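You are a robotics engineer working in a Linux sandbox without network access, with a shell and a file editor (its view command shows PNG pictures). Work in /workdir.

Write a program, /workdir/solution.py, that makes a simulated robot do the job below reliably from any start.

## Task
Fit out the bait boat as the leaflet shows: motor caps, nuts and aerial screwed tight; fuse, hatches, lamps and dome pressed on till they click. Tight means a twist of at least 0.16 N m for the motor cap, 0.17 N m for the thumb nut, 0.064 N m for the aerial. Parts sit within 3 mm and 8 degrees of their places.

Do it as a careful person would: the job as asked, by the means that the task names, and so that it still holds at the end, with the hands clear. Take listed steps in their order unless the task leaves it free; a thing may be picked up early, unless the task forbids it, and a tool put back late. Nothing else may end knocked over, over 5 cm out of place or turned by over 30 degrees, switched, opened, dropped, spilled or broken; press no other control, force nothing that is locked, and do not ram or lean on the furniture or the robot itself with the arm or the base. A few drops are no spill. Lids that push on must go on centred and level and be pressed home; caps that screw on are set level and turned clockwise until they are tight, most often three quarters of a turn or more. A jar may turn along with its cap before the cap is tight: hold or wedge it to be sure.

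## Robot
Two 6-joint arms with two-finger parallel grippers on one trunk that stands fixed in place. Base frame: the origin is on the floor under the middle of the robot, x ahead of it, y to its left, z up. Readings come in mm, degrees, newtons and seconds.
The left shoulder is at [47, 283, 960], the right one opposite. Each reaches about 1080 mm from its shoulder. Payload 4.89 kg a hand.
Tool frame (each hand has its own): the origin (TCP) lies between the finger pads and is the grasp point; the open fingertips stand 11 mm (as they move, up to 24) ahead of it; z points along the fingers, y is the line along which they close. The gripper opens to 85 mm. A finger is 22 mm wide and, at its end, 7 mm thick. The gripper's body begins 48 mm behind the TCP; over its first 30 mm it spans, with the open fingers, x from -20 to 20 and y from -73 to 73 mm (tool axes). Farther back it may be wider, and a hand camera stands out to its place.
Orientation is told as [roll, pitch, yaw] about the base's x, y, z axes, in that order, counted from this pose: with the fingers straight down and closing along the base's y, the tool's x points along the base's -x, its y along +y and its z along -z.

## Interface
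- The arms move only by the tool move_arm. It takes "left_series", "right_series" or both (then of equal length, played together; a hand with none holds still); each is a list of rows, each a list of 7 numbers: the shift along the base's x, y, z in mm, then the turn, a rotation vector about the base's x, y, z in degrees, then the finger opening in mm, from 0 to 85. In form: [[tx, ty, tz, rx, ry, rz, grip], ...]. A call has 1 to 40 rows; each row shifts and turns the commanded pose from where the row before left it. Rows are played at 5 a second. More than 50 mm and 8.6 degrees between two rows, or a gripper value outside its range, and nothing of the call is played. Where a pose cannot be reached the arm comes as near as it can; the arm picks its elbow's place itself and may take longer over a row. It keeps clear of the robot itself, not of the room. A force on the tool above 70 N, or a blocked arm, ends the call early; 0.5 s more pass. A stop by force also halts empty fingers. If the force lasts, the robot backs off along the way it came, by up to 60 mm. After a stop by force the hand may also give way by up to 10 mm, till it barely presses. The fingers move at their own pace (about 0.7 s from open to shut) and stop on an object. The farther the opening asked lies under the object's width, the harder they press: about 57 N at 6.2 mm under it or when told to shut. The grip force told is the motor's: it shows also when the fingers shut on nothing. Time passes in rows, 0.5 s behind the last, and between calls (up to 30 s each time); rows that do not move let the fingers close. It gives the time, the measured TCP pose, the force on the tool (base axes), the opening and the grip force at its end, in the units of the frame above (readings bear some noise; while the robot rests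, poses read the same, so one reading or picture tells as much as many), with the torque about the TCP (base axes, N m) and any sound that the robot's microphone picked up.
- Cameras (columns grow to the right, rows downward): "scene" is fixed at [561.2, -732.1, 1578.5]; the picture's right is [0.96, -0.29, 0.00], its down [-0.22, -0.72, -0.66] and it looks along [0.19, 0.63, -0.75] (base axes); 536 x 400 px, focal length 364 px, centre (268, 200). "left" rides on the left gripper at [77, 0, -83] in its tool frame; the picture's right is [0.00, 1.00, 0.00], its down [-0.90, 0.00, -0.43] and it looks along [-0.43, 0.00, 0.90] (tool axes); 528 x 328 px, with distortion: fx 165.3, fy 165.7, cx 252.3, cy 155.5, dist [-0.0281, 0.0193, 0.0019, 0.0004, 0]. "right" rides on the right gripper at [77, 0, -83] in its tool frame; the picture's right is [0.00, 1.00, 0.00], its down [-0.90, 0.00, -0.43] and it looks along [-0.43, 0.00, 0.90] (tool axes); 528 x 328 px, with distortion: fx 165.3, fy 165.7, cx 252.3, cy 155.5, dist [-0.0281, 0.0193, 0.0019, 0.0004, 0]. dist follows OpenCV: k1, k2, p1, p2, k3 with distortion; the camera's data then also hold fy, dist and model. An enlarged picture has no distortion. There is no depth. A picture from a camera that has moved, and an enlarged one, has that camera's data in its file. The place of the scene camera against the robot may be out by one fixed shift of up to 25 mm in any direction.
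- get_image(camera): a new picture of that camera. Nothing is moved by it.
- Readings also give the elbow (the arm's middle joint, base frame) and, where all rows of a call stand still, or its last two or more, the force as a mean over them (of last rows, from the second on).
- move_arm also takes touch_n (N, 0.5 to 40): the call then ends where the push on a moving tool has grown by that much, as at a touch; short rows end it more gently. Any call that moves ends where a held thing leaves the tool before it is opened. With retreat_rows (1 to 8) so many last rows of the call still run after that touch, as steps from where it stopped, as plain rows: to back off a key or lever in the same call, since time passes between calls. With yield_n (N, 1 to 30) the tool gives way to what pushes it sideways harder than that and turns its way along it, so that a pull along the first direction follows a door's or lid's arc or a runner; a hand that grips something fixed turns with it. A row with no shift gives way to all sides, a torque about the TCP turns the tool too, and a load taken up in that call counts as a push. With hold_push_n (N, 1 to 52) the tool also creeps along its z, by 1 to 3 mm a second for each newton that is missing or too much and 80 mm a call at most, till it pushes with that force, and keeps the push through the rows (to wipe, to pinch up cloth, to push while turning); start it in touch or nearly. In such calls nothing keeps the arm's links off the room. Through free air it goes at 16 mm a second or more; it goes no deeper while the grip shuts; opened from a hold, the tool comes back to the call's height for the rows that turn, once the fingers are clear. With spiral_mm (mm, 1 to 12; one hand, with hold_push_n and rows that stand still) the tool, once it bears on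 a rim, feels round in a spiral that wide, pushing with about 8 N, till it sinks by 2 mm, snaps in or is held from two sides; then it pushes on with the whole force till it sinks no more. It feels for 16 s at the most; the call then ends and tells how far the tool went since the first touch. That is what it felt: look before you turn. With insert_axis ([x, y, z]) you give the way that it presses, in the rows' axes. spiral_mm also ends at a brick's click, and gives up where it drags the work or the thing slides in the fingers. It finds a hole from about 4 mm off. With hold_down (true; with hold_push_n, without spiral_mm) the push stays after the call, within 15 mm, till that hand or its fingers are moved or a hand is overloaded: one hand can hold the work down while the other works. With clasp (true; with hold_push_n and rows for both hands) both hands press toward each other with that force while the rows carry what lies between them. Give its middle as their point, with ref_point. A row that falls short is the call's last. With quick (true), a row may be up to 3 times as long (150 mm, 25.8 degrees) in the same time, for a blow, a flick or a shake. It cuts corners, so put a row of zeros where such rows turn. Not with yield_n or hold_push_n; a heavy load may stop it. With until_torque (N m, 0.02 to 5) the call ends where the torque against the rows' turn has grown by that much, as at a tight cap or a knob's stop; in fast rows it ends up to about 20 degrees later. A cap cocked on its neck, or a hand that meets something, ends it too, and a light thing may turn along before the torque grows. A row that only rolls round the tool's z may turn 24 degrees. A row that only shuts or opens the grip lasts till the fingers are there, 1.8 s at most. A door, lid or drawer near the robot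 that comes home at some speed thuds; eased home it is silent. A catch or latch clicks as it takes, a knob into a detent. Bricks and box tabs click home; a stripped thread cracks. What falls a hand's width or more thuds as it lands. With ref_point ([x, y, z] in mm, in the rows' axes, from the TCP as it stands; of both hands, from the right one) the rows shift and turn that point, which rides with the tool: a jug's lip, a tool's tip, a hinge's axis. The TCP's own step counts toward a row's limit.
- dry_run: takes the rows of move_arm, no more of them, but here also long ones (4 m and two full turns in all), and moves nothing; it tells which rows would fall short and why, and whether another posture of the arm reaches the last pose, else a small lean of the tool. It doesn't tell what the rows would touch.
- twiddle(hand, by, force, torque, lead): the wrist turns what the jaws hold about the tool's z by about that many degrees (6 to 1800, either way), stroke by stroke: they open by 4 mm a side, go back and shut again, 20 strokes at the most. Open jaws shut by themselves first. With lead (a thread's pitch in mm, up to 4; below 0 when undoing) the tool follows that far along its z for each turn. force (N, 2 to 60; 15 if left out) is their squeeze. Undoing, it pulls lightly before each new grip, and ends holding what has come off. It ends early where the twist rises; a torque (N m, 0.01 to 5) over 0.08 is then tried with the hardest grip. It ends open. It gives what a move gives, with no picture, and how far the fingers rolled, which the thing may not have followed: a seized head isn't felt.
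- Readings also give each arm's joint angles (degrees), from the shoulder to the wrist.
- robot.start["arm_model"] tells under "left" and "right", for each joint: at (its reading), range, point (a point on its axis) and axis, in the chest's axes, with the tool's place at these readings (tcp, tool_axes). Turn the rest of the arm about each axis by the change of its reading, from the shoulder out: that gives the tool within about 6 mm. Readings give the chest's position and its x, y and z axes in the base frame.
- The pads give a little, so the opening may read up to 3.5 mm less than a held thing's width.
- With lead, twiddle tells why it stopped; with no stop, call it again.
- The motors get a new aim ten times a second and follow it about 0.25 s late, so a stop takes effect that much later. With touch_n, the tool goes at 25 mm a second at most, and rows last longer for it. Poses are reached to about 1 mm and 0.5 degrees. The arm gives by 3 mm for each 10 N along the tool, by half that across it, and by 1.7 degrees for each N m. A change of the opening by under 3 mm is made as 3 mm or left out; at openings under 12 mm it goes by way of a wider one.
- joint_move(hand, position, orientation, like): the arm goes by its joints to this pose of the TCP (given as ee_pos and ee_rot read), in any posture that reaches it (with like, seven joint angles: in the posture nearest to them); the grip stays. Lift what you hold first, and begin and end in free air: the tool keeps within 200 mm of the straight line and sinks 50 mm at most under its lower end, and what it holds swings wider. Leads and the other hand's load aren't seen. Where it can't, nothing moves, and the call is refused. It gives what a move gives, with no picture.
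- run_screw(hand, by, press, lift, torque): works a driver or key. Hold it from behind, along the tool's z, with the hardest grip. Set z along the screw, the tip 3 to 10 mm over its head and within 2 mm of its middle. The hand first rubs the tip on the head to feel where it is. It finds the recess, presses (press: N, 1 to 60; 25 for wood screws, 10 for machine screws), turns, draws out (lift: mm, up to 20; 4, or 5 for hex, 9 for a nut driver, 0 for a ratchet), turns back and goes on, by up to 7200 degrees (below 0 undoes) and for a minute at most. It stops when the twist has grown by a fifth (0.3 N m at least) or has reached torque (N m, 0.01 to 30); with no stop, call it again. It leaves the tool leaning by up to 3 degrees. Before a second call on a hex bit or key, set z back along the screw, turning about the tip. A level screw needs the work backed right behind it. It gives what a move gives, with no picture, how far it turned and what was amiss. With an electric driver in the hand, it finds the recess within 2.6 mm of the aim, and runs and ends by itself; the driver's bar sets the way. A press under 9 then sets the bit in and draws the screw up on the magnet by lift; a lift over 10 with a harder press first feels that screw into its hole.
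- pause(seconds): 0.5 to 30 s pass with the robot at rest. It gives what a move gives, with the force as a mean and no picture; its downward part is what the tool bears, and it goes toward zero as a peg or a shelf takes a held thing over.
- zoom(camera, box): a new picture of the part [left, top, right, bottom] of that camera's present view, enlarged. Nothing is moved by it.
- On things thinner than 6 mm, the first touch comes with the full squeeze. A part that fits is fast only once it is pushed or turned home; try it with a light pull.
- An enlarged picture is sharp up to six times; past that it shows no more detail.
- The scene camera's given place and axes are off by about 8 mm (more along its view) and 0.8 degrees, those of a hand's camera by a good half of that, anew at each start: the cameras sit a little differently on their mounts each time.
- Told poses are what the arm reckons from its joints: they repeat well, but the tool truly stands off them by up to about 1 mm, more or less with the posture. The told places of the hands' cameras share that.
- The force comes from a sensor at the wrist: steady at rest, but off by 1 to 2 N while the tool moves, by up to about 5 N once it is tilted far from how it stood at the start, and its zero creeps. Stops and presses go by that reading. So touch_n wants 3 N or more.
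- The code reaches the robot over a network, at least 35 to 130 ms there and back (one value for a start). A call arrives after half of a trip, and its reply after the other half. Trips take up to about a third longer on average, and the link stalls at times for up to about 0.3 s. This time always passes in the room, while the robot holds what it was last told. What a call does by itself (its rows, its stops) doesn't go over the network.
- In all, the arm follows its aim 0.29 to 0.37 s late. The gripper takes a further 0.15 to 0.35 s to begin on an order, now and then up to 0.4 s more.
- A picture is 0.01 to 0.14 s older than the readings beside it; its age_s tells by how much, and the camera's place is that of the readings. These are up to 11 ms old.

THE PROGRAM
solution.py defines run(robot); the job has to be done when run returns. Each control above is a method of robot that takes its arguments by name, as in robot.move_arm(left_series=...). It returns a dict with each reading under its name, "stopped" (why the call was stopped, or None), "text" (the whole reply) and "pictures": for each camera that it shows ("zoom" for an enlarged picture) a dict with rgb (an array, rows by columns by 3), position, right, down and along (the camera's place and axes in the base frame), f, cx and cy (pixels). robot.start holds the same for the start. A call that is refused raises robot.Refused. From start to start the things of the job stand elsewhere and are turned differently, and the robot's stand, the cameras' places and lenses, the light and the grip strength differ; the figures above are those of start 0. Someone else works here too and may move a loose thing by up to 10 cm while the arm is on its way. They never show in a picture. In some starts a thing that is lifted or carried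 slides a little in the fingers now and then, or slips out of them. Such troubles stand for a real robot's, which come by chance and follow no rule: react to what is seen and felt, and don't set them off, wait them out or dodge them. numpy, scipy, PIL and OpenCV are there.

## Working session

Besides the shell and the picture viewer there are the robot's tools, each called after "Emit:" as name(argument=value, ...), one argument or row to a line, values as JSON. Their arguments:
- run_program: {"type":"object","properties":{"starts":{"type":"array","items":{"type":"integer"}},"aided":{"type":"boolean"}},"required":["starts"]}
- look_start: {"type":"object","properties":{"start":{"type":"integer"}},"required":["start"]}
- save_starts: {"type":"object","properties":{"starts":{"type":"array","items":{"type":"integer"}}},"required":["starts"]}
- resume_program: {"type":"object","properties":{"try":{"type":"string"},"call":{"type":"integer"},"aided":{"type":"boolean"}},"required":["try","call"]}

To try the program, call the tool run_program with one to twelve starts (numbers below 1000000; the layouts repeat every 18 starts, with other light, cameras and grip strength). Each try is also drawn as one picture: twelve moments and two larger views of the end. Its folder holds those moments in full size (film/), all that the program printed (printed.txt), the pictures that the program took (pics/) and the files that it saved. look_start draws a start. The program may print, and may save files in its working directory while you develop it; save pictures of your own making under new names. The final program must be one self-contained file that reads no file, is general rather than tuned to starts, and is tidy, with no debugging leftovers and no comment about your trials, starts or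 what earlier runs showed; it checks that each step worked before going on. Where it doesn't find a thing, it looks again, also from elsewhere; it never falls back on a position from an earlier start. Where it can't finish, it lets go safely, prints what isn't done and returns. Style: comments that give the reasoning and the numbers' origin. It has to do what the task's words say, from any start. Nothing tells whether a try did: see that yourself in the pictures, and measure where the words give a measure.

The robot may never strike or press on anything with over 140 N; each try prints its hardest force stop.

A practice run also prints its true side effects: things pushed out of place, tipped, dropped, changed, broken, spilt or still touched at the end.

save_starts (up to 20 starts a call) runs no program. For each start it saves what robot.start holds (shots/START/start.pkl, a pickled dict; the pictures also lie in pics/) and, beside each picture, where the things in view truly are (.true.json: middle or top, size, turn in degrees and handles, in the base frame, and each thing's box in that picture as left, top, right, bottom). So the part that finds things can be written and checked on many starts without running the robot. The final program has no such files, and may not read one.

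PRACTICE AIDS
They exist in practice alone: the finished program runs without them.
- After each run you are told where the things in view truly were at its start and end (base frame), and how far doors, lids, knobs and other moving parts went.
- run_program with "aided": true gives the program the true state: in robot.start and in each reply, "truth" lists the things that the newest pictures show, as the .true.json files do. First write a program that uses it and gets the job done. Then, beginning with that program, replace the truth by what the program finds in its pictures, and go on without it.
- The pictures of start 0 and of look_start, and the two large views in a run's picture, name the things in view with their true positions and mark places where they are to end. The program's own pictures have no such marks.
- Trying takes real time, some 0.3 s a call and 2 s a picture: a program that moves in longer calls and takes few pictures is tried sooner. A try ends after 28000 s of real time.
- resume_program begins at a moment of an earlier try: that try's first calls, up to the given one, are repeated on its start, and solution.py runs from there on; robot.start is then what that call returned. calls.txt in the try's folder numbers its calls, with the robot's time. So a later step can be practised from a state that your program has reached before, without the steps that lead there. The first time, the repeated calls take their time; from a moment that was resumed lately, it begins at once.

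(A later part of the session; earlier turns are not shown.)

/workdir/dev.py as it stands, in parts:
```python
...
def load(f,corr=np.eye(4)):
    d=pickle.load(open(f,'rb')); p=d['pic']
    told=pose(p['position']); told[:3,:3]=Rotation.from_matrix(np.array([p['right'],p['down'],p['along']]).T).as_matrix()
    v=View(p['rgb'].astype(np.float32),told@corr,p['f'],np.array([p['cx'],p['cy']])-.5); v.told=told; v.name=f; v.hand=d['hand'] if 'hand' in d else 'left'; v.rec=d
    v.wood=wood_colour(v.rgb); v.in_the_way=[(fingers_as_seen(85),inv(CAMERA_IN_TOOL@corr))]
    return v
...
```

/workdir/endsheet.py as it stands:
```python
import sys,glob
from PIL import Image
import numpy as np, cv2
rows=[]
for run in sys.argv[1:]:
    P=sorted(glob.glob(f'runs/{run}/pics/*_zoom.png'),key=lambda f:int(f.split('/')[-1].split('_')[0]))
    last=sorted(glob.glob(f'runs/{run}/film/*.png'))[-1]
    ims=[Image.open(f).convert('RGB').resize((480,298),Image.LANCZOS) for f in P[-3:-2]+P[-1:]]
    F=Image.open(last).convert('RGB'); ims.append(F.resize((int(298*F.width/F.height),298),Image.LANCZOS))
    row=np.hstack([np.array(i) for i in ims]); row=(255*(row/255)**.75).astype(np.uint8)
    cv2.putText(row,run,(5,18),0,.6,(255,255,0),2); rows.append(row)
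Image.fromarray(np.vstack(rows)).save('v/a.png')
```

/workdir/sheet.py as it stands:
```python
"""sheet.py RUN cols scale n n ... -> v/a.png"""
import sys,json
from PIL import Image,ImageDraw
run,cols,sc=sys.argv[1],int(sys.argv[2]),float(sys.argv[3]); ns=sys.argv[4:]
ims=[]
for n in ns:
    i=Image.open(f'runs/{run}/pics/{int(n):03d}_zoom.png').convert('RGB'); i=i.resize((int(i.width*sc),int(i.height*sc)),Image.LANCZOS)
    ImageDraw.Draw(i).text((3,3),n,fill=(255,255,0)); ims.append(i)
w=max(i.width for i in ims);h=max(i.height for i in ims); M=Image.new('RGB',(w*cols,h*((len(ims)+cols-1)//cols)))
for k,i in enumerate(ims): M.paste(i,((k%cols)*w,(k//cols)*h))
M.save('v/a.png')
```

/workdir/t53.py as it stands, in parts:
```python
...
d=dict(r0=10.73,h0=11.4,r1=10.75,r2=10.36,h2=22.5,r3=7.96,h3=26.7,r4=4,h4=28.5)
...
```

```bash
cd /workdir; python3 - <<'EOF'
import glob,json,numpy as np
run='runs/026_start27010'
P=sorted(glob.glob(run+'/pics/*_zoom.json'),key=lambda f:int(f.split('/')[-1].split('_')[0]))
Z=[l.split()[1] for l in open(run+'/calls.txt') if 'zoom' in l]
for f,t in zip(P,Z):
    n=int(f.split('/')[-1].split('_')[0]); d=json.load(open(f))
    if n>440 or n<60: print(n,t,np.round(d['position']).astype(int),np.round(d['along'],2),round(d['f']),end=' | ')
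EOF
```

```text
6 9.4 [ 742   97 1198] [ 0.09 -0.51 -0.86] 288 | 9 14.1 [ 672  407 1147] [ 0.36 -0.   -0.93] 288 | 10 14.4 [ 673  407 1146] [ 0.36 -0.   -0.93] 393 | 12 18.2 [ 798  198 1169] [ 0.1  -0.58 -0.81] 288 | 15 22.5 [ 760   60 1185] [-0.1  -0.03 -0.99] 288 | 18 29.9 [ 748  -26 1169] [ 0.34  0.48 -0.81] 288 | 21 37.8 [ 968  404 1148] [-0.24 -0.14 -0.96] 288 | 25 48.3 [ 669 -252 1151] [ 0.36 -0.   -0.93] 288 | 26 48.5 [ 669 -253 1151] [ 0.36 -0.   -0.93] 393 | 29 52.3 [ 789  -73 1161] [ 0.11  0.64 -0.76] 288 | 31 56.5 [ 755   93 1189] [-0.1   0.03 -0.99] 288 | 34 62.7 [ 665  103 1160] [ 0.65 -0.11 -0.75] 288 | 37 69.7 [ 966 -251 1152] [-0.26  0.07 -0.96] 288 | 41 110.4 [595 379 958] [ 0.43  0.   -0.9 ] 415 | 53 126.2 [ 617  376 1066] [ 0.44 -0.   -0.9 ] 288 | 56 133.1 [721 502 990] [-0.29 -0.51 -0.81] 288 | 58 138.0 [592 429 991] [ 0.59 -0.   -0.81] 288 | 446 1051.2 [ 814  -12 1053] [ 0.   -0.44 -0.9 ] 363 | 463 1094.2 [ 654 -164  948] [-0.05  0.42 -0.9 ] 296 | 468 1101.7 [ 652 -159  883] [-0.05  0.43 -0.9 ] 217 | 471 1111.7 [811 151 998] [-0.   -0.43 -0.9 ] 217 | 472 1111.9 [811 151 998] [-0.   -0.43 -0.9 ] 279 | 478 1123.0 [ 814  109 1014] [-0.02 -0.44 -0.9 ] 277 | 481 1136.0 [643  88 967] [ 0.07  0.42 -0.9 ] 212 | 487 1143.0 [645  88 904] [ 0.07  0.42 -0.9 ] 217 | 493 1152.8 [ 606  160 1066] [ 0.44 -0.   -0.9 ] 288 | 495 1160.5 [ 579  366 1014] [-0.29 -0.51 -0.81] 288 | 497 1165.3 [ 452  292 1014] [ 0.59  0.   -0.81] 288 | 499 1170.2 [ 579  219 1013] [-0.29  0.51 -0.81] 288 | 502 1205.1 [ 587  236 1066] [ 0.44 -0.   -0.9 ] 288 | 504 1213.6 [ 598  408 1014] [-0.3  -0.51 -0.81] 288 | 506 1218.4 [ 471  335 1014] [ 0.59 -0.   -0.81] 288 | 508 1223.2 [ 597  262 1013] [-0.29  0.51 -0.81] 288 | 510 1257.0 [ 985  237 1071] [-0.27  0.08 -0.96] 288 | 512 1265.3 [ 587  547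 1066] [ 0.44  0.   -0.9 ] 288 | 515 1272.7 [ 597  628 1014] [-0.3  -0.51 -0.81] 288 | 517 1277.6 [ 468  555 1013] [ 0.59 -0.   -0.81] 288 | 519 1282.6 [ 597  482 1013] [-0.29  0.51 -0.81] 288 | 521 1316.7 [1012  548 1070] [-0.35  0.   -0.94] 288 | 523 1324.7 [ 586  -83 1066] [ 0.44 -0.   -0.9 ] 288 | 525 1333.2 [ 596  122 1014] [-0.29 -0.51 -0.81] 288 | 527 1338.1 [ 469   49 1013] [ 0.59 -0.   -0.81] 288 | 530 1342.9 [ 597  -24 1013] [-0.3   0.51 -0.81] 288 | 532 1376.4 [ 942  -42 1066] [-0.07  0.08 -0.99] 288 | 535 1389.4 [ 586 -394 1066] [ 0.44  0.   -0.9 ] 288 | 537 1398.0 [ 757 -534 1014] [-0.29 -0.51 -0.81] 288 | 539 1402.8 [ 631 -608 1013] [ 0.58  0.01 -0.81] 288 | 541 1407.7 [ 758 -679 1014] [-0.3   0.5  -0.81] 288 | 545 1447.9 [1010 -386 1070] [-0.34 -0.09 -0.93] 288 | 547 1455.1 [ 934 -504  996] [ 0.36 -0.62 -0.69] 288 | 549 1459.0 [ 892 -612 1005] [ 0.65  0.   -0.76] 288 | 551 1460.8 [ 895 -638 1005] [ 0.63  0.17 -0.76] 288 | 553 1496.5 [ 841   78 1070] [-0.35  0.   -0.94] 288 | 555 1505.8 [ 667  204 1076] [ 0.77  0.   -0.63] 288 | 556 1506.1 [ 667  204 1076] [ 0.77  0.   -0.63] 288 | 558 1510.2 [ 772   66 1076] [ 0.2   0.75 -0.63] 288 | 561 1544.4 [ 587  -83 1066] [ 0.44 -0.   -0.9 ] 288 | 563 1553.6 [ 596  123 1014] [-0.29 -0.51 -0.81] 288 | 565 1558.5 [ 469   50 1014] [ 0.59  0.   -0.81] 288 | 567 1563.8 [ 593  -25 1014] [-0.29  0.51 -0.81] 288 | 569 1597.9 [ 953  -83 1069] [-0.19 -0.   -0.98] 288 | 571 1605.9 [798  58 983] [ 0.75  0.2  -0.63] 288 | 573 1608.0 [800  59 983] [ 0.75  0.2  -0.63] 288 | 575 1610.4 [836  -6 983] [ 0.55  0.55 -0.63] 288 | 578 1644.9 [ 584 -393 1066] [ 0.44  0.   -0.9 ] 288 | 580 1655.7 [ 754 -535 1014] [-0.29 -0.51 -0.81] 288 | 582 1660.6 [ 627 -608 1013] [ 0.59 -0.   -0.81] 288 | 584 1665.4 [ 754 -681 1013] [-0.29  0.5  -0.81] 288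 | 587 1705.7 [1011 -386 1070] [-0.35 -0.09 -0.93] 288 | 589 1712.4 [ 936 -501  995] [ 0.36 -0.62 -0.69] 288 | 591 1716.2 [ 893 -610 1005] [ 0.65  0.   -0.76] 288 | 593 1719.1 [ 890 -672  995] [ 0.63  0.36 -0.69] 288 | 596 1755.0 [ 557  236 1059] [ 0.51  0.   -0.86] 288 | 598 1762.8 [ 568  372 1025] [-0.22 -0.37 -0.9 ] 288 | 600 1768.2 [ 464  312 1014] [ 0.57  0.15 -0.81] 288 | 602 1772.7 [ 590  260 1013] [-0.29  0.51 -0.81] 288 | 604 1810.7 [ 903  156 1051] [ 0.05  0.05 -1.  ] 288 | 607 1823.9 [ 586  546 1066] [ 0.44  0.   -0.9 ] 288 | 609 1831.9 [ 549  600 1013] [-0.29 -0.51 -0.81] 288 | 611 1836.8 [ 422  528 1014] [ 0.59 -0.   -0.81] 288 | 613 1841.8 [ 550  454 1013] [-0.29  0.51 -0.81] 288 | 616 1875.7 [1011  547 1070] [-0.36 -0.   -0.93] 288 | 618 1886.3 [ 840  128 1066] [-0.22 -0.38 -0.9 ] 288 | 620 1893.3 [492 239 990] [ 0.29 -0.51 -0.81] 288 | 622 1898.3 [493  91 990] [ 0.29  0.51 -0.81] 288 | 624 1906.2 [620 167 990] [-0.59 -0.   -0.81] 288 | 626 1944.2 [ 617  186 1066] [ 0.22  0.38 -0.9 ] 288 | 628 1953.3 [ 509  364 1013] [ 0.3  -0.51 -0.81] 288 | 630 1958.3 [ 509  216 1014] [ 0.3   0.51 -0.81] 288 | 632 1962.6 [ 636  268 1014] [-0.57  0.15 -0.81] 288 | 636 2003.2 [ 982  237 1072] [-0.24 -0.14 -0.96] 288 | 638 2013.2 [ 615  497 1066] [ 0.22  0.38 -0.9 ] 288 | 640 2019.6 [ 518  544 1014] [ 0.3  -0.51 -0.81] 288 | 642 2024.6 [ 518  396 1014] [ 0.29  0.51 -0.81] 288 | 644 2029.5 [ 646  468 1014] [-0.59  0.01 -0.81] 288 | 647 2068.6 [ 985  547 1071] [-0.14 -0.24 -0.96] 288 | 649 2076.6 [ 615 -134 1065] [ 0.22  0.39 -0.9 ] 288 | 651 2086.7 [ 512  131 1014] [ 0.29 -0.51 -0.81] 288 | 653 2091.5 [ 512  -18 1014] [ 0.3   0.51 -0.81] 288 | 655 2099.3 [ 638   57 1013] [-0.59  0.   -0.81] 288 | 659 2140.2 [ 944  -43 1066] [-0.07  0.07 -0.99] 288 | 662 2154.8 [ 614 -443 1065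] [ 0.22  0.38 -0.9 ] 288 | 664 2162.8 [ 509 -181 1013] [ 0.29 -0.51 -0.81] 288 | 666 2167.9 [ 508 -329 1013] [ 0.3   0.51 -0.81] 288 | 668 2172.1 [ 635 -276 1013] [-0.57  0.15 -0.81] 288 | 670 2210.9 [ 984 -394 1071] [-0.14 -0.24 -0.96] 288 | 672 2217.4 [ 939 -575  959] [ 0.67 -0.39 -0.63] 288 | 674 2220.0 [ 920 -646  959] [ 0.78 -0.   -0.62] 288 | 676 2222.4 [ 939 -576  959] [ 0.67 -0.39 -0.63] 288 | 679 2258.8 [ 838   60 1069] [-0.31  0.19 -0.93] 288 | 681 2264.7 [ 785   22 1086] [ 0.19  0.7  -0.69] 288 | 683 2268.7 [ 693  142 1086] [ 0.72 -0.   -0.69] 288 | 685 2272.6 [ 754   36 1087] [ 0.36  0.62 -0.69] 288 | 687 2307.7 [ 616  -34 1065] [ 0.22 -0.38 -0.9 ] 288 | 689 2318.8 [ 559  -30 1013] [-0.59  0.   -0.81] 288 | 691 2326.8 [ 430   45 1013] [ 0.29 -0.51 -0.81] 288 | 693 2331.6 [ 429 -102 1013] [ 0.3   0.51 -0.81] 288 | 695 2366.6 [ 953  -75 1070] [-0.18  0.05 -0.98] 288 | 697 2373.8 [836  22 983] [ 0.55  0.55 -0.63] 288 | 699 2375.7 [814  52 983] [ 0.67  0.39 -0.63] 288 | 701 2377.5 [836  22 983] [ 0.55  0.55 -0.63] 288 | 704 2412.1 [ 614 -344 1065] [ 0.22 -0.38 -0.9 ] 288 | 706 2418.8 [ 632 -348 1014] [-0.57 -0.15 -0.81] 288 | 708 2423.2 [ 508 -296 1013] [ 0.29 -0.51 -0.81] 288 | 710 2428.4 [ 507 -444 1013] [ 0.3   0.51 -0.81] 288 | 712 2460.7 [ 983 -392 1071] [-0.14  0.24 -0.96] 288 | 714 2469.4 [ 614  289 1066] [ 0.22 -0.38 -0.9 ] 288 | 716 2479.9 [ 564  293 1014] [-0.59 -0.   -0.81] 288 | 718 2488.2 [ 448  350 1020] [ 0.26 -0.45 -0.86] 288 | 720 2493.3 [ 437  218 1013] [ 0.29  0.51 -0.81] 288 | 723 2525.3 [ 903  157 1051] [ 0.05  0.05 -1.  ] 288 | 726 2538.7 [ 616  596 1067] [ 0.22 -0.38 -0.9 ] 288 | 728 2552.1 [ 579  450 1014] [-0.58 -0.   -0.81] 288 | 730 2560.2 [ 450  524 1014] [ 0.29 -0.51 -0.81] 288 | 732 2565.3 [ 450  377 1015] [ 0.29  0.5  -0.81] 288 |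 734 2599.3 [ 983  548 1071] [-0.19  0.19 -0.96] 288 | 
```

View /workdir/runs/026_start27010/film.png

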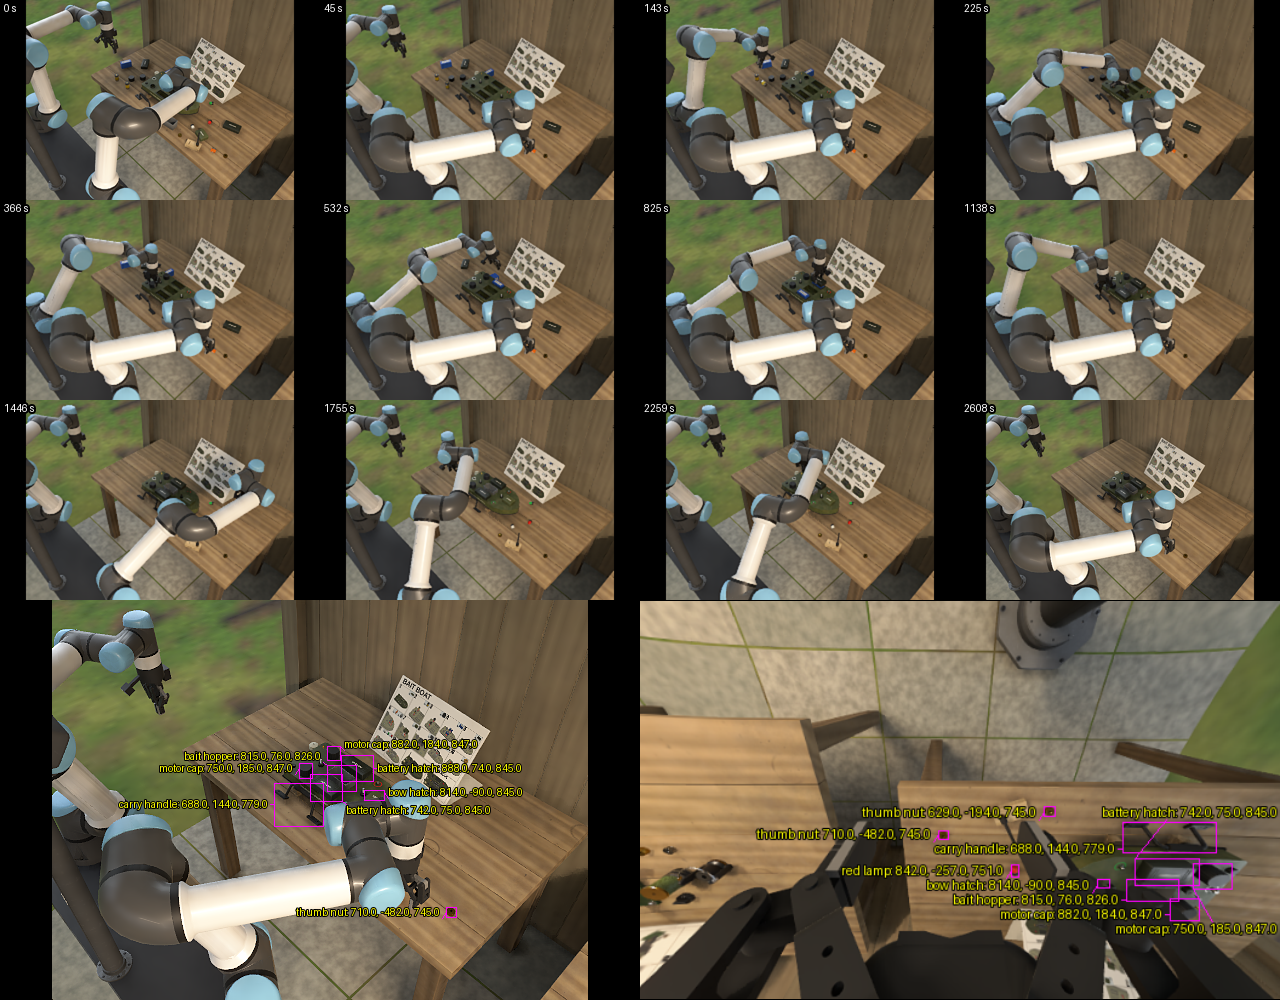

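```bash
cd /workdir && cmp solution.py final_v3.py && echo same && wc -l solution.py && ls && ls src && ls -d */ | head -50
```

```text
same
2197 solution.py
__pycache__
base0.py
build.py
c5412.pkl
cal1.pkl
cal10.pkl
cal2.pkl
cal3.pkl
col10.pkl
dev.py
devhooks.py
devhooks_ctx10.py
devhooks_handle.py
e1.py
e10.py
e11.py
e12.py
e13.py
e14.py
e15.py
e16.py
e17.py
e18.py
e19.py
e2.py
e20.py
e21.py
e22.py
e23.py
e3.py
e4.py
e5.py
e6.py
e7.py
e8.py
e9.py
ed.py
endsheet.py
ex.py
final_candidate.py
final_v1.py
final_v2.py
final_v3.py
found10.pkl
kin.py
layouts.pkl
lg.sh
mklay.py
mock.py
mock_15.txt
mock_8.txt
mocklog_15.txt
mocklog_8.txt
mockrun
mont.py
o1.txt
o2.txt
pairs.pkl
pics
pv.py
runs
sheet.py
shots
soak1.txt
soak2.txt
soak_new0.txt
solution.py
src
src_ctx10
src_ctx4
src_ctx5
src_ctx7
src_ctx8
src_ctx9
src_soak
src_v1
src_v2
src_v3
start0
sv.py
t1.py
t10.py
t11.py
t12.py
t13.py
t14.py
t15.py
t16.py
t17.py
t18.py
t19.py
t2.py
t20.py
t21.py
t22.py
t23.py
t24.py
t25.py
t26.py
t3.py
t30.py
t31.py
t32.py
t33.py
t34.py
t4.py
t40.py
t41.py
t42.py
t43.py
t44.py
t45.py
t46.py
t47.py
t48.py
t49.py
t5.py
t50.py
t51.py
t52.py
t53.py
t54.py
t55.py
t56.py
t57.py
t58.py
t59.py
t6.py
t60.py
t61.py
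t62.py
t63.py
t64.py
t65.py
t66.py
t67.py
t68.py
t7.py
t70.py
t71.py
t72.py
t73.py
t74.py
t8.py
t9.py
v
a_geom.py
b_fit.py
c_things.py
d_find.py
e_plan.py
f_hand.py
g_work.py
__pycache__/
mockrun/
pics/
runs/
shots/
src/
src_ctx10/
src_ctx4/
src_ctx5/
src_ctx7/
src_ctx8/
src_ctx9/
src_soak/
src_v1/
src_v2/
src_v3/
start0/
v/
```

```bash
cd /workdir && python3 endsheet.py 026_start23412 026_start25206 026_start28811; ls -la v/a.png
```

```text
-rw-r--r-- 1 agent agent 1641435 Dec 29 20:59 v/a.png
```

View /workdir/v/a.png

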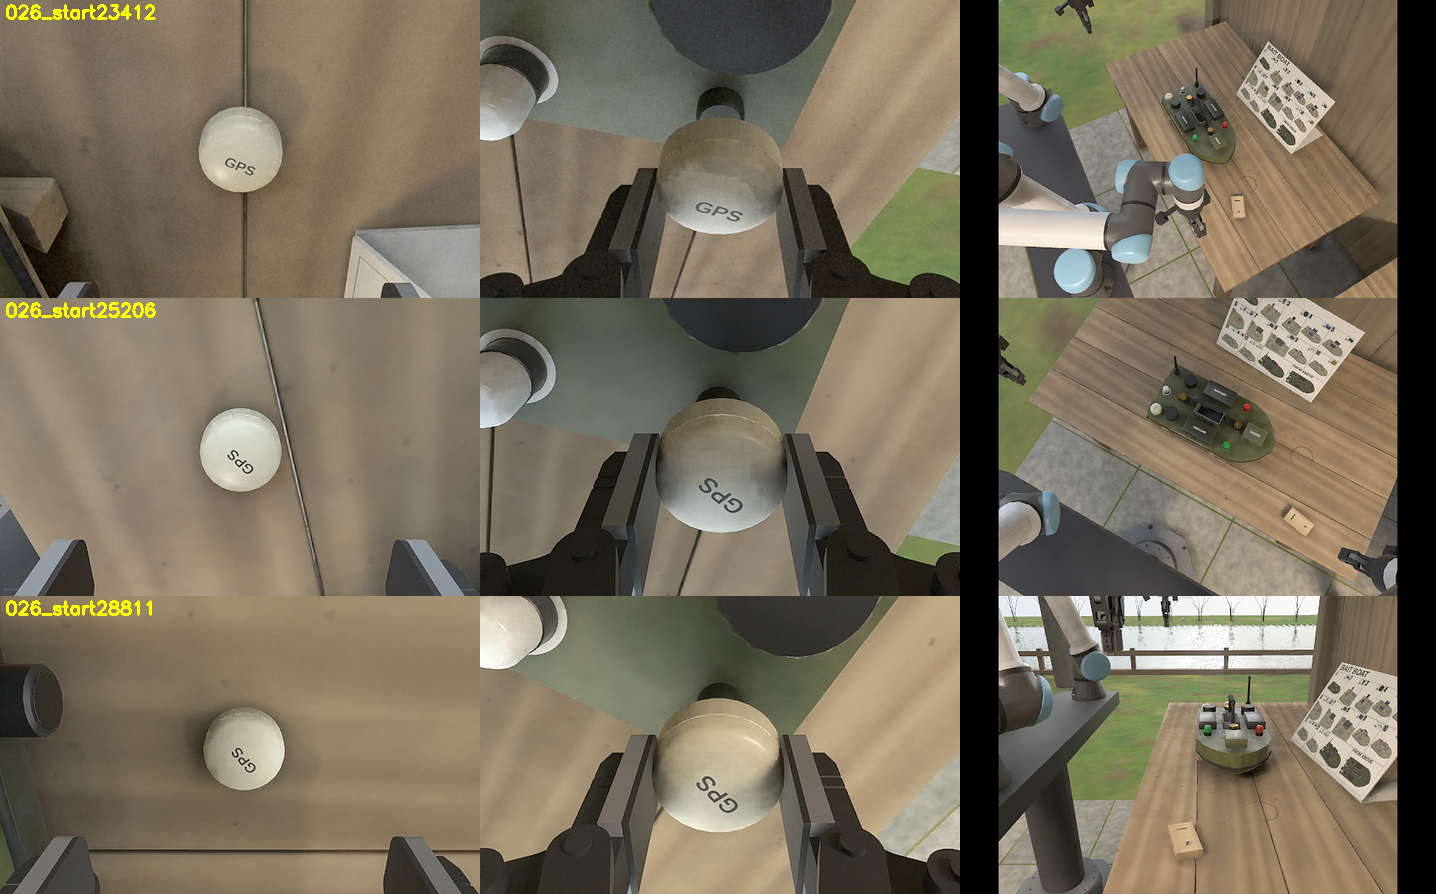

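```bash
cd /workdir && cat runs/026_start27010/printed.txt | cut -c1-220 | tail -80; ls runs | tail -20
```

```text
motor: the motor slipped out of the fingers
battery: it isn't where it was seen
battery: the battery slipped out of the fingers
battery: it isn't where it was seen
battery: it isn't where it was seen
battery: the fingers didn't close on it as they should
battery: the fingers didn't close on it as they should
handle: the handle slipped out of the fingers
Stopped: the handle is nowhere to be seen.  Not fitted: handle, thumb nut, thumb nut, white lamp, green lamp, red lamp, aerial, dome.
022_start1801
022_start38
022_start45
022_start5412
023_start10805
023_start12613
023_start14415
023_start9004
024_start16207
024_start18014
024_start19816
024_start21600
025_start1801
025_start21600
025_start38
025_start45
026_start23412
026_start25206
026_start27010
026_start28811
```

```bash
cd /workdir && for r in 023_start12613 023_start14415 024_start16207 024_start18014 024_start19816 024_start21600 026_start23412 026_start25206 026_start27010 026_start28811; do echo "== $r"; cut -c1-200 runs/$r/printed.txt | tail -12; done; ls runs/026_start27010
```

```text
== 023_start12613
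motor: the fingers didn't close on it as they should
motor: it isn't where it was seen
The boat is fitted out.
== 023_start14415
motor: it isn't where it was seen
motor cap: the motor cap slipped out of the fingers
The boat is fitted out.
== 024_start16207
The boat is fitted out.
== 024_start18014
battery: the battery slipped out of the fingers
The boat is fitted out.
== 024_start19816
The boat is fitted out.
== 024_start21600
thumb nut: the thumb nut slipped out of the fingers
thumb nut: it doesn't go onto its seat
thumb nut: it doesn't go onto its seat
thumb nut: it doesn't go onto its seat
thumb nut: it doesn't go onto its seat
thumb nut: it doesn't go onto its seat
thumb nut: the arm was stopped on its way (stopped in row 35 (right hand): the force on the tool passed its limit at 70 N (the readings are from after the stop); the commanded pose is now the measured
thumb nut: the arm was stopped on its way (stopped in row 8 (right hand): the force on the tool passed its limit at 77 N (the readings are from after the stop); the commanded pose is now the measured 
thumb nut: the arm was stopped on its way (stopped in row 9 (right hand): the force on the tool passed its limit at 78 N (the readings are from after the stop); the commanded pose is now the measured 
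thumb nut: the arm was stopped on its way (stopped in row 1 (right hand): the force on the tool passed its limit at 70 N (the readings are from after the stop); the commanded pose is now the measured 
thumb nut: the arm was stopped on its way (stopped in row 8 (right hand): the force on the tool passed its limit at 97 N (the readings are from after the stop); the commanded pose is now the measured 
The boat is fitted out.
== 026_start23412
The boat is fitted out.
== 026_start25206
motor: the fingers didn't close on it as they should
motor: it isn't where it was seen
The boat is fitted out.
== 026_start27010
motor: the motor slipped out of the fingers
battery: it isn't where it was seen
battery: the battery slipped out of the fingers
battery: it isn't where it was seen
battery: it isn't where it was seen
battery: the fingers didn't close on it as they should
battery: the fingers didn't close on it as they should
handle: the handle slipped out of the fingers
Stopped: the handle is nowhere to be seen.  Not fitted: handle, thumb nut, thumb nut, white lamp, green lamp, red lamp, aerial, dome.
== 026_start28811
hopper: the fingers didn't close on it as they should
hopper: the fingers didn't close on it as they should
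The boat is fitted out.
calls.txt
film
film.png
pics
printed.txt
solution.py
```

```bash
cd /workdir && python3 -m py_compile solution.py && echo compiles; grep -nE "open\(|pickle|imwrite|np\.(save|load)|truth|TODO|debug|DEV|trial|earlier run|start [0-9]+" solution.py | head; grep -nE "^(import|from) " solution.py; sed -n 1,40p solution.py; python3 -m pyflakes solution.py 2>&1 | head
```

```text
compiles
8:import collections
9:import contextlib
10:import copy
11:import functools
12:import itertools
14:import cv2
15:import numpy as np
16:from scipy.spatial import ConvexHull
17:from scipy.spatial.transform import Rotation
"""Fits out the bait boat in the order of its leaflet.

The hand cameras survey the bench, and each part is found by its colour and its outline.  For each step a
grip is planned on a relief of the bench; a part that lies the wrong way or hemmed in is first set down
better.  The part is measured in the fingers against the hull, lowered by touch, and then pressed till it
clicks or screwed till the twist rises.  Whatever goes wrong is met with a new look and a new plan.
"""
import collections
import contextlib
import copy
import functools
import itertools

import cv2
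import numpy as np
from scipy.spatial import ConvexHull
from scipy.spatial.transform import Rotation

# ----------------------------------------------------------------------------------------------
# Poses and arm geometry.  A pose is a 4 x 4 matrix; lengths are mm, angles degrees.
# ----------------------------------------------------------------------------------------------
UP = np.array([0.0, 0.0, 1.0])
SIDE = {"left": 1, "right": -1}
PARK = np.array([420.0, 480.0, 1120.0])  # where the left hand waits; mirrored for the right


def pose(at=(0, 0, 0), turn=(0, 0, 0)):
    """The pose with this origin and this rotation vector."""
    T = np.eye(4)
    T[:3, :3] = cv2.Rodrigues(np.radians(np.asarray(turn, float)))[0]
    T[:3, 3] = at
    return T


def rx(a):
    return pose(turn=(a, 0, 0))


def ry(a):
    return pose(turn=(0, a, 0))
python3.13: No module named pyflakes
```

```bash
cd /workdir && grep -nE "^(def|class) |^    def " solution.py | sed -n 1,220p
```

```text
27:def pose(at=(0, 0, 0), turn=(0, 0, 0)):
35:def rx(a):
39:def ry(a):
43:def rz(a):
47:def inv(T):
54:def apply(T, points):
58:def carried(poses, points):
63:def first(items):
67:def shifted(T, by):
71:def unit(v):
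75:def turn_between(A, B):
80:def lean(axis):
85:def heading(v):
92:def fingertip(opening):
97:class Posture:
104:    def __init__(self, hand, tools):
134:    def reaches(self, spare=3.0):
138:def blend(hand, A, B, steps):
152:def drawn_in(hand, poses, spare=4.0):
164:class Solid:
165:    def __init__(self, points, colour=None, outline=True, hollow=False):
174:    def hides(self, eye, points):
186:def lathe(profile, colour=None, at=(0, 0), sides=36, **more):
194:def block(length, width, low, high, colour=None, at=(0, 0), rounding=0.0, **more):
203:def skin(solids, spacing):
216:class View:
219:    def __init__(self, rgb, camera, f, centre):
225:    def eye(self):
228:    def pixels(self, in_camera):
231:    def project(self, points):
234:    def inside(self, pixels, margin=0):
237:    def on_level(self, pixels, z):
245:def before_camera(corners, near=25.0):
252:def outline(view, solids, in_camera, screens=(), spacing=4.0):
285:def contrast_of(change, brightness):
292:def clearness(contrast):
296:def nearest_edges(view, pixels, normals, reach):
316:def edge_maps(view):
332:def outlines(scene, x):
343:def fit(scene, spread, start=0.0, reaches=(8, 5, 3, 2, 2), expected=None):
369:def seek(scene, spread):
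380:    def unlikely(x):
383:    def ranked(tries, strict):
409:class Kind:
419:    def __init__(self, name, colour, solids, count=1, rests=(UPRIGHT,), pinches=(), floor=0.0,
432:    def resting(self, rest, at, level, turn=0.0):
437:    def turns(self, rest):
446:class Thing:
447:    def __init__(self, kind, where):
454:    def middle(self):
458:def flats(size, axes):
462:def waist(diameter, low, high):
467:def ring(outer, inner, z, colour, ground, at=(0, 0)):
471:def lid(length, width, height, colour, rounding):
478:def moved(T, solid):
482:def lamp(colour):
489:def handle_end(side):
544:def hull_body():
551:def deck_fittings():
590:def fingers_as_seen(opening):
603:def links(opening):
613:def hand_points(opening):
648:def colour_values(rgb):
653:def wood_colour(rgb):
660:def paint(view, solids, T, canvas, values, corner=(0, 0)):
670:class Plan(View):
676:    def __init__(self, view, middle, reach, level, cell):
697:    def blank(self, solids, T):
701:    def evidence(self, colour, window=np.s_[:, :]):
704:    def distance_to(self, mask):
707:    def shows(self, kind, T):
713:    def guesses(self, kind, rests, level, ground):
734:    def match(self, kind, T, ground, slack=0):
766:def support(plans, kind, T, ground):
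772:def guess_hull(view, middle, level):
779:def guess_leaflet(views, hull, level):
800:def nudged(T, about, x):
805:class Bench:
808:    def __init__(self, hull):
817:    def loose(self, kind):
820:    def missing(self, kind):
823:    def is_aboard(self, point):
826:    def forget(self, thing):
829:    def move_hull(self, T):
835:    def settle(self, views, kind, T, spread, itself=None, method=seek):
847:    def locate_hull(self, views, spread=(4, 4, 1, 0.3, 0.3, 1.5)):
868:    def review(self, view, wanted=None):
886:    def unhidden(self, eye, thing):
896:    def plans(self, views, level, but=()):
904:    def has_moved(self, view, thing):
910:    def lying_level(self, views, kind, guesses):
918:    def lying_askew(self, views, plans, kind, near, ground):
943:    def adopt(self, plans, kind, tried, ground, least):
958:    def find_aerial_on_block(self, views):
966:    def surfaces(self, views, fallen):
975:    def search(self, views, fallen, closely=False):
1005:def widened(heights, cells):
1009:class Relief:
1014:    def __init__(self, bench, but=None, snug=False):
1029:    def cells(self, points):
1033:    def add(self, solid, T):
1043:    def gap(self, points, heights):
1048:    def arm_gap(self, hand, tools):
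1051:    def room(self, hand, tools, opening):
1058:    def headroom(self, hand, tools, points):
1064:    def ease(self, hand, tools, width, stroke=0):
1086:    def widest(self, hand, tool, width, extras):
1096:def footing(kind, T):
1102:def seat_footing(kind):
1106:def is_overhung(kind, pinch, up):
1116:def bites(kind, *footings):
1154:def rough_bites(kind, rest_footing, draw):
1191:def fingertip_poses():
1203:class Planner:
1206:    def __init__(self, bench, thing, seat):
1212:    def alike(self, T):
1216:    def at_seat(self, hand, bite):
1225:    def pickings(self, target_footing):
1233:    def rough_pickings(self, draw):
1247:    def direct(self):
1253:    def free(self, poses, margin):
1261:    def by_bench(self, rest, pickings, margin=14):
1294:    def other_spot(self, hand, bite):
1299:    def slides(self):
1326:    def best(self, at_work):
1341:def way_out(bench, thing, seat, steps_before):
1343:    def planner_among(things):
1359:def screw_grip(bench, thing, at_work):
1371:def pressing_pose(bench, hand, point, other_point=None):
1383:def viewpoint(hand, target, distance, yaw, slant=5, lowest=0):
1406:class Trouble(Exception):
1410:class Impasse(Exception):
1414:class Hand:
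1415:    def __init__(self, robot, name):
1427:    def reading(self, name):
1431:    def pose(self):
1436:    def opening(self):
1440:    def points(self):
1444:    def height_over(self, tool):
1447:    def call(self, control, **arguments):
1453:    def act(self, control, **arguments):
1458:    def check_load(self):
1463:    def play(self, poses, grips=None, **options):
1479:    def line(self, A, B, stride=42.0, swing=8.0):
1491:    def go(self, goal, stride=42.0, **options):
1494:    def rise(self, by):
1497:    def feel_down(self, goal, start, end, touch):
1508:    def push(self, force, poses=None, **options):
1515:    def press_till_click(self, forces):
1523:    def rolls(start, by):
1528:    def rolled_from(self, start):
1531:    def roll_back(self, start, width, shut):
1541:    def tighten(self, stroke, torque, lead):
1547:    def grip(self, opening):
1551:    def box_round(self, points, margin=14):
1559:    def picture(self, box):
1571:    def place_camera(self, view):
1589:class Lookout:
1590:    def __init__(self, robot):
1599:    def use(self, name):
1605:    def raised(self, goal, relief, room=12):
1615:    def travel(self, goal):
1633:    def view(self, target, distance, yaw, slant):
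1641:    def views(self, wishes):
1647:    def find_hull(self):
1657:    def calibrate(self, views, pads):
1687:    def survey(self):
1707:    def look_for(self, kinds, near, fallen, turn=0):
1727:    def look_at(self, thing, tool):
1749:    def locate_hull(self, views):
1761:class Fitter(Lookout):
1762:    def __init__(self, robot):
1766:    def fit_part(self, steps):
1789:    def make(self, move, thing, seat):
1799:    def clear_the_sides(self, steps):
1808:    def choose(self, kind, seat):
1827:    def is_at(self, thing, seat, within):
1830:    def recover(self, seat):
1861:    def come_down(self, tool, width, thing):
1877:    def approach(self, thing, move):
1886:    def slide(self, thing, move):
1901:    def pick(self, thing, move, seat):
1927:    def gauge_load(self, views):
1950:    def turn_over(self):
1955:    def look_at_load(self, target):
1971:    def carry_over(self, target, clear):
1978:    def set_down(self, target):
1987:    def release(self, back_out=False):
1998:    def swing_onto_studs(self, goal):
2018:    def place(self, thing, seat):
2058:    def inspect(self, thing, proud):
2080:    def fasten(self, thing):
2095:    def best_press(self, point):
2101:    def touch_down(self, tool):
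2110:    def press_at(self, tool):
2118:    def press_on_top(self, thing):
2142:    def screw(self, thing):
2175:    def withdraw(self):
2186:def run(robot):
```

```bash
cd /workdir && head -3 runs/024_start21600/printed.txt | cut -c1-150; python3 sheet.py 026_start27010 3 0.9 487 493 495 497 499 502; cmp solution.py runs/026_start27010/solution.py && echo "solution.py is the file that ran in the last batch"; ls -t v | head -2
```

```text
motor: the fingers didn't close on it as they should
motor: it isn't where it was seen
receiver: the receiver slipped out of the fingers
solution.py is the file that ran in the last batch
a.png
m1.png
```

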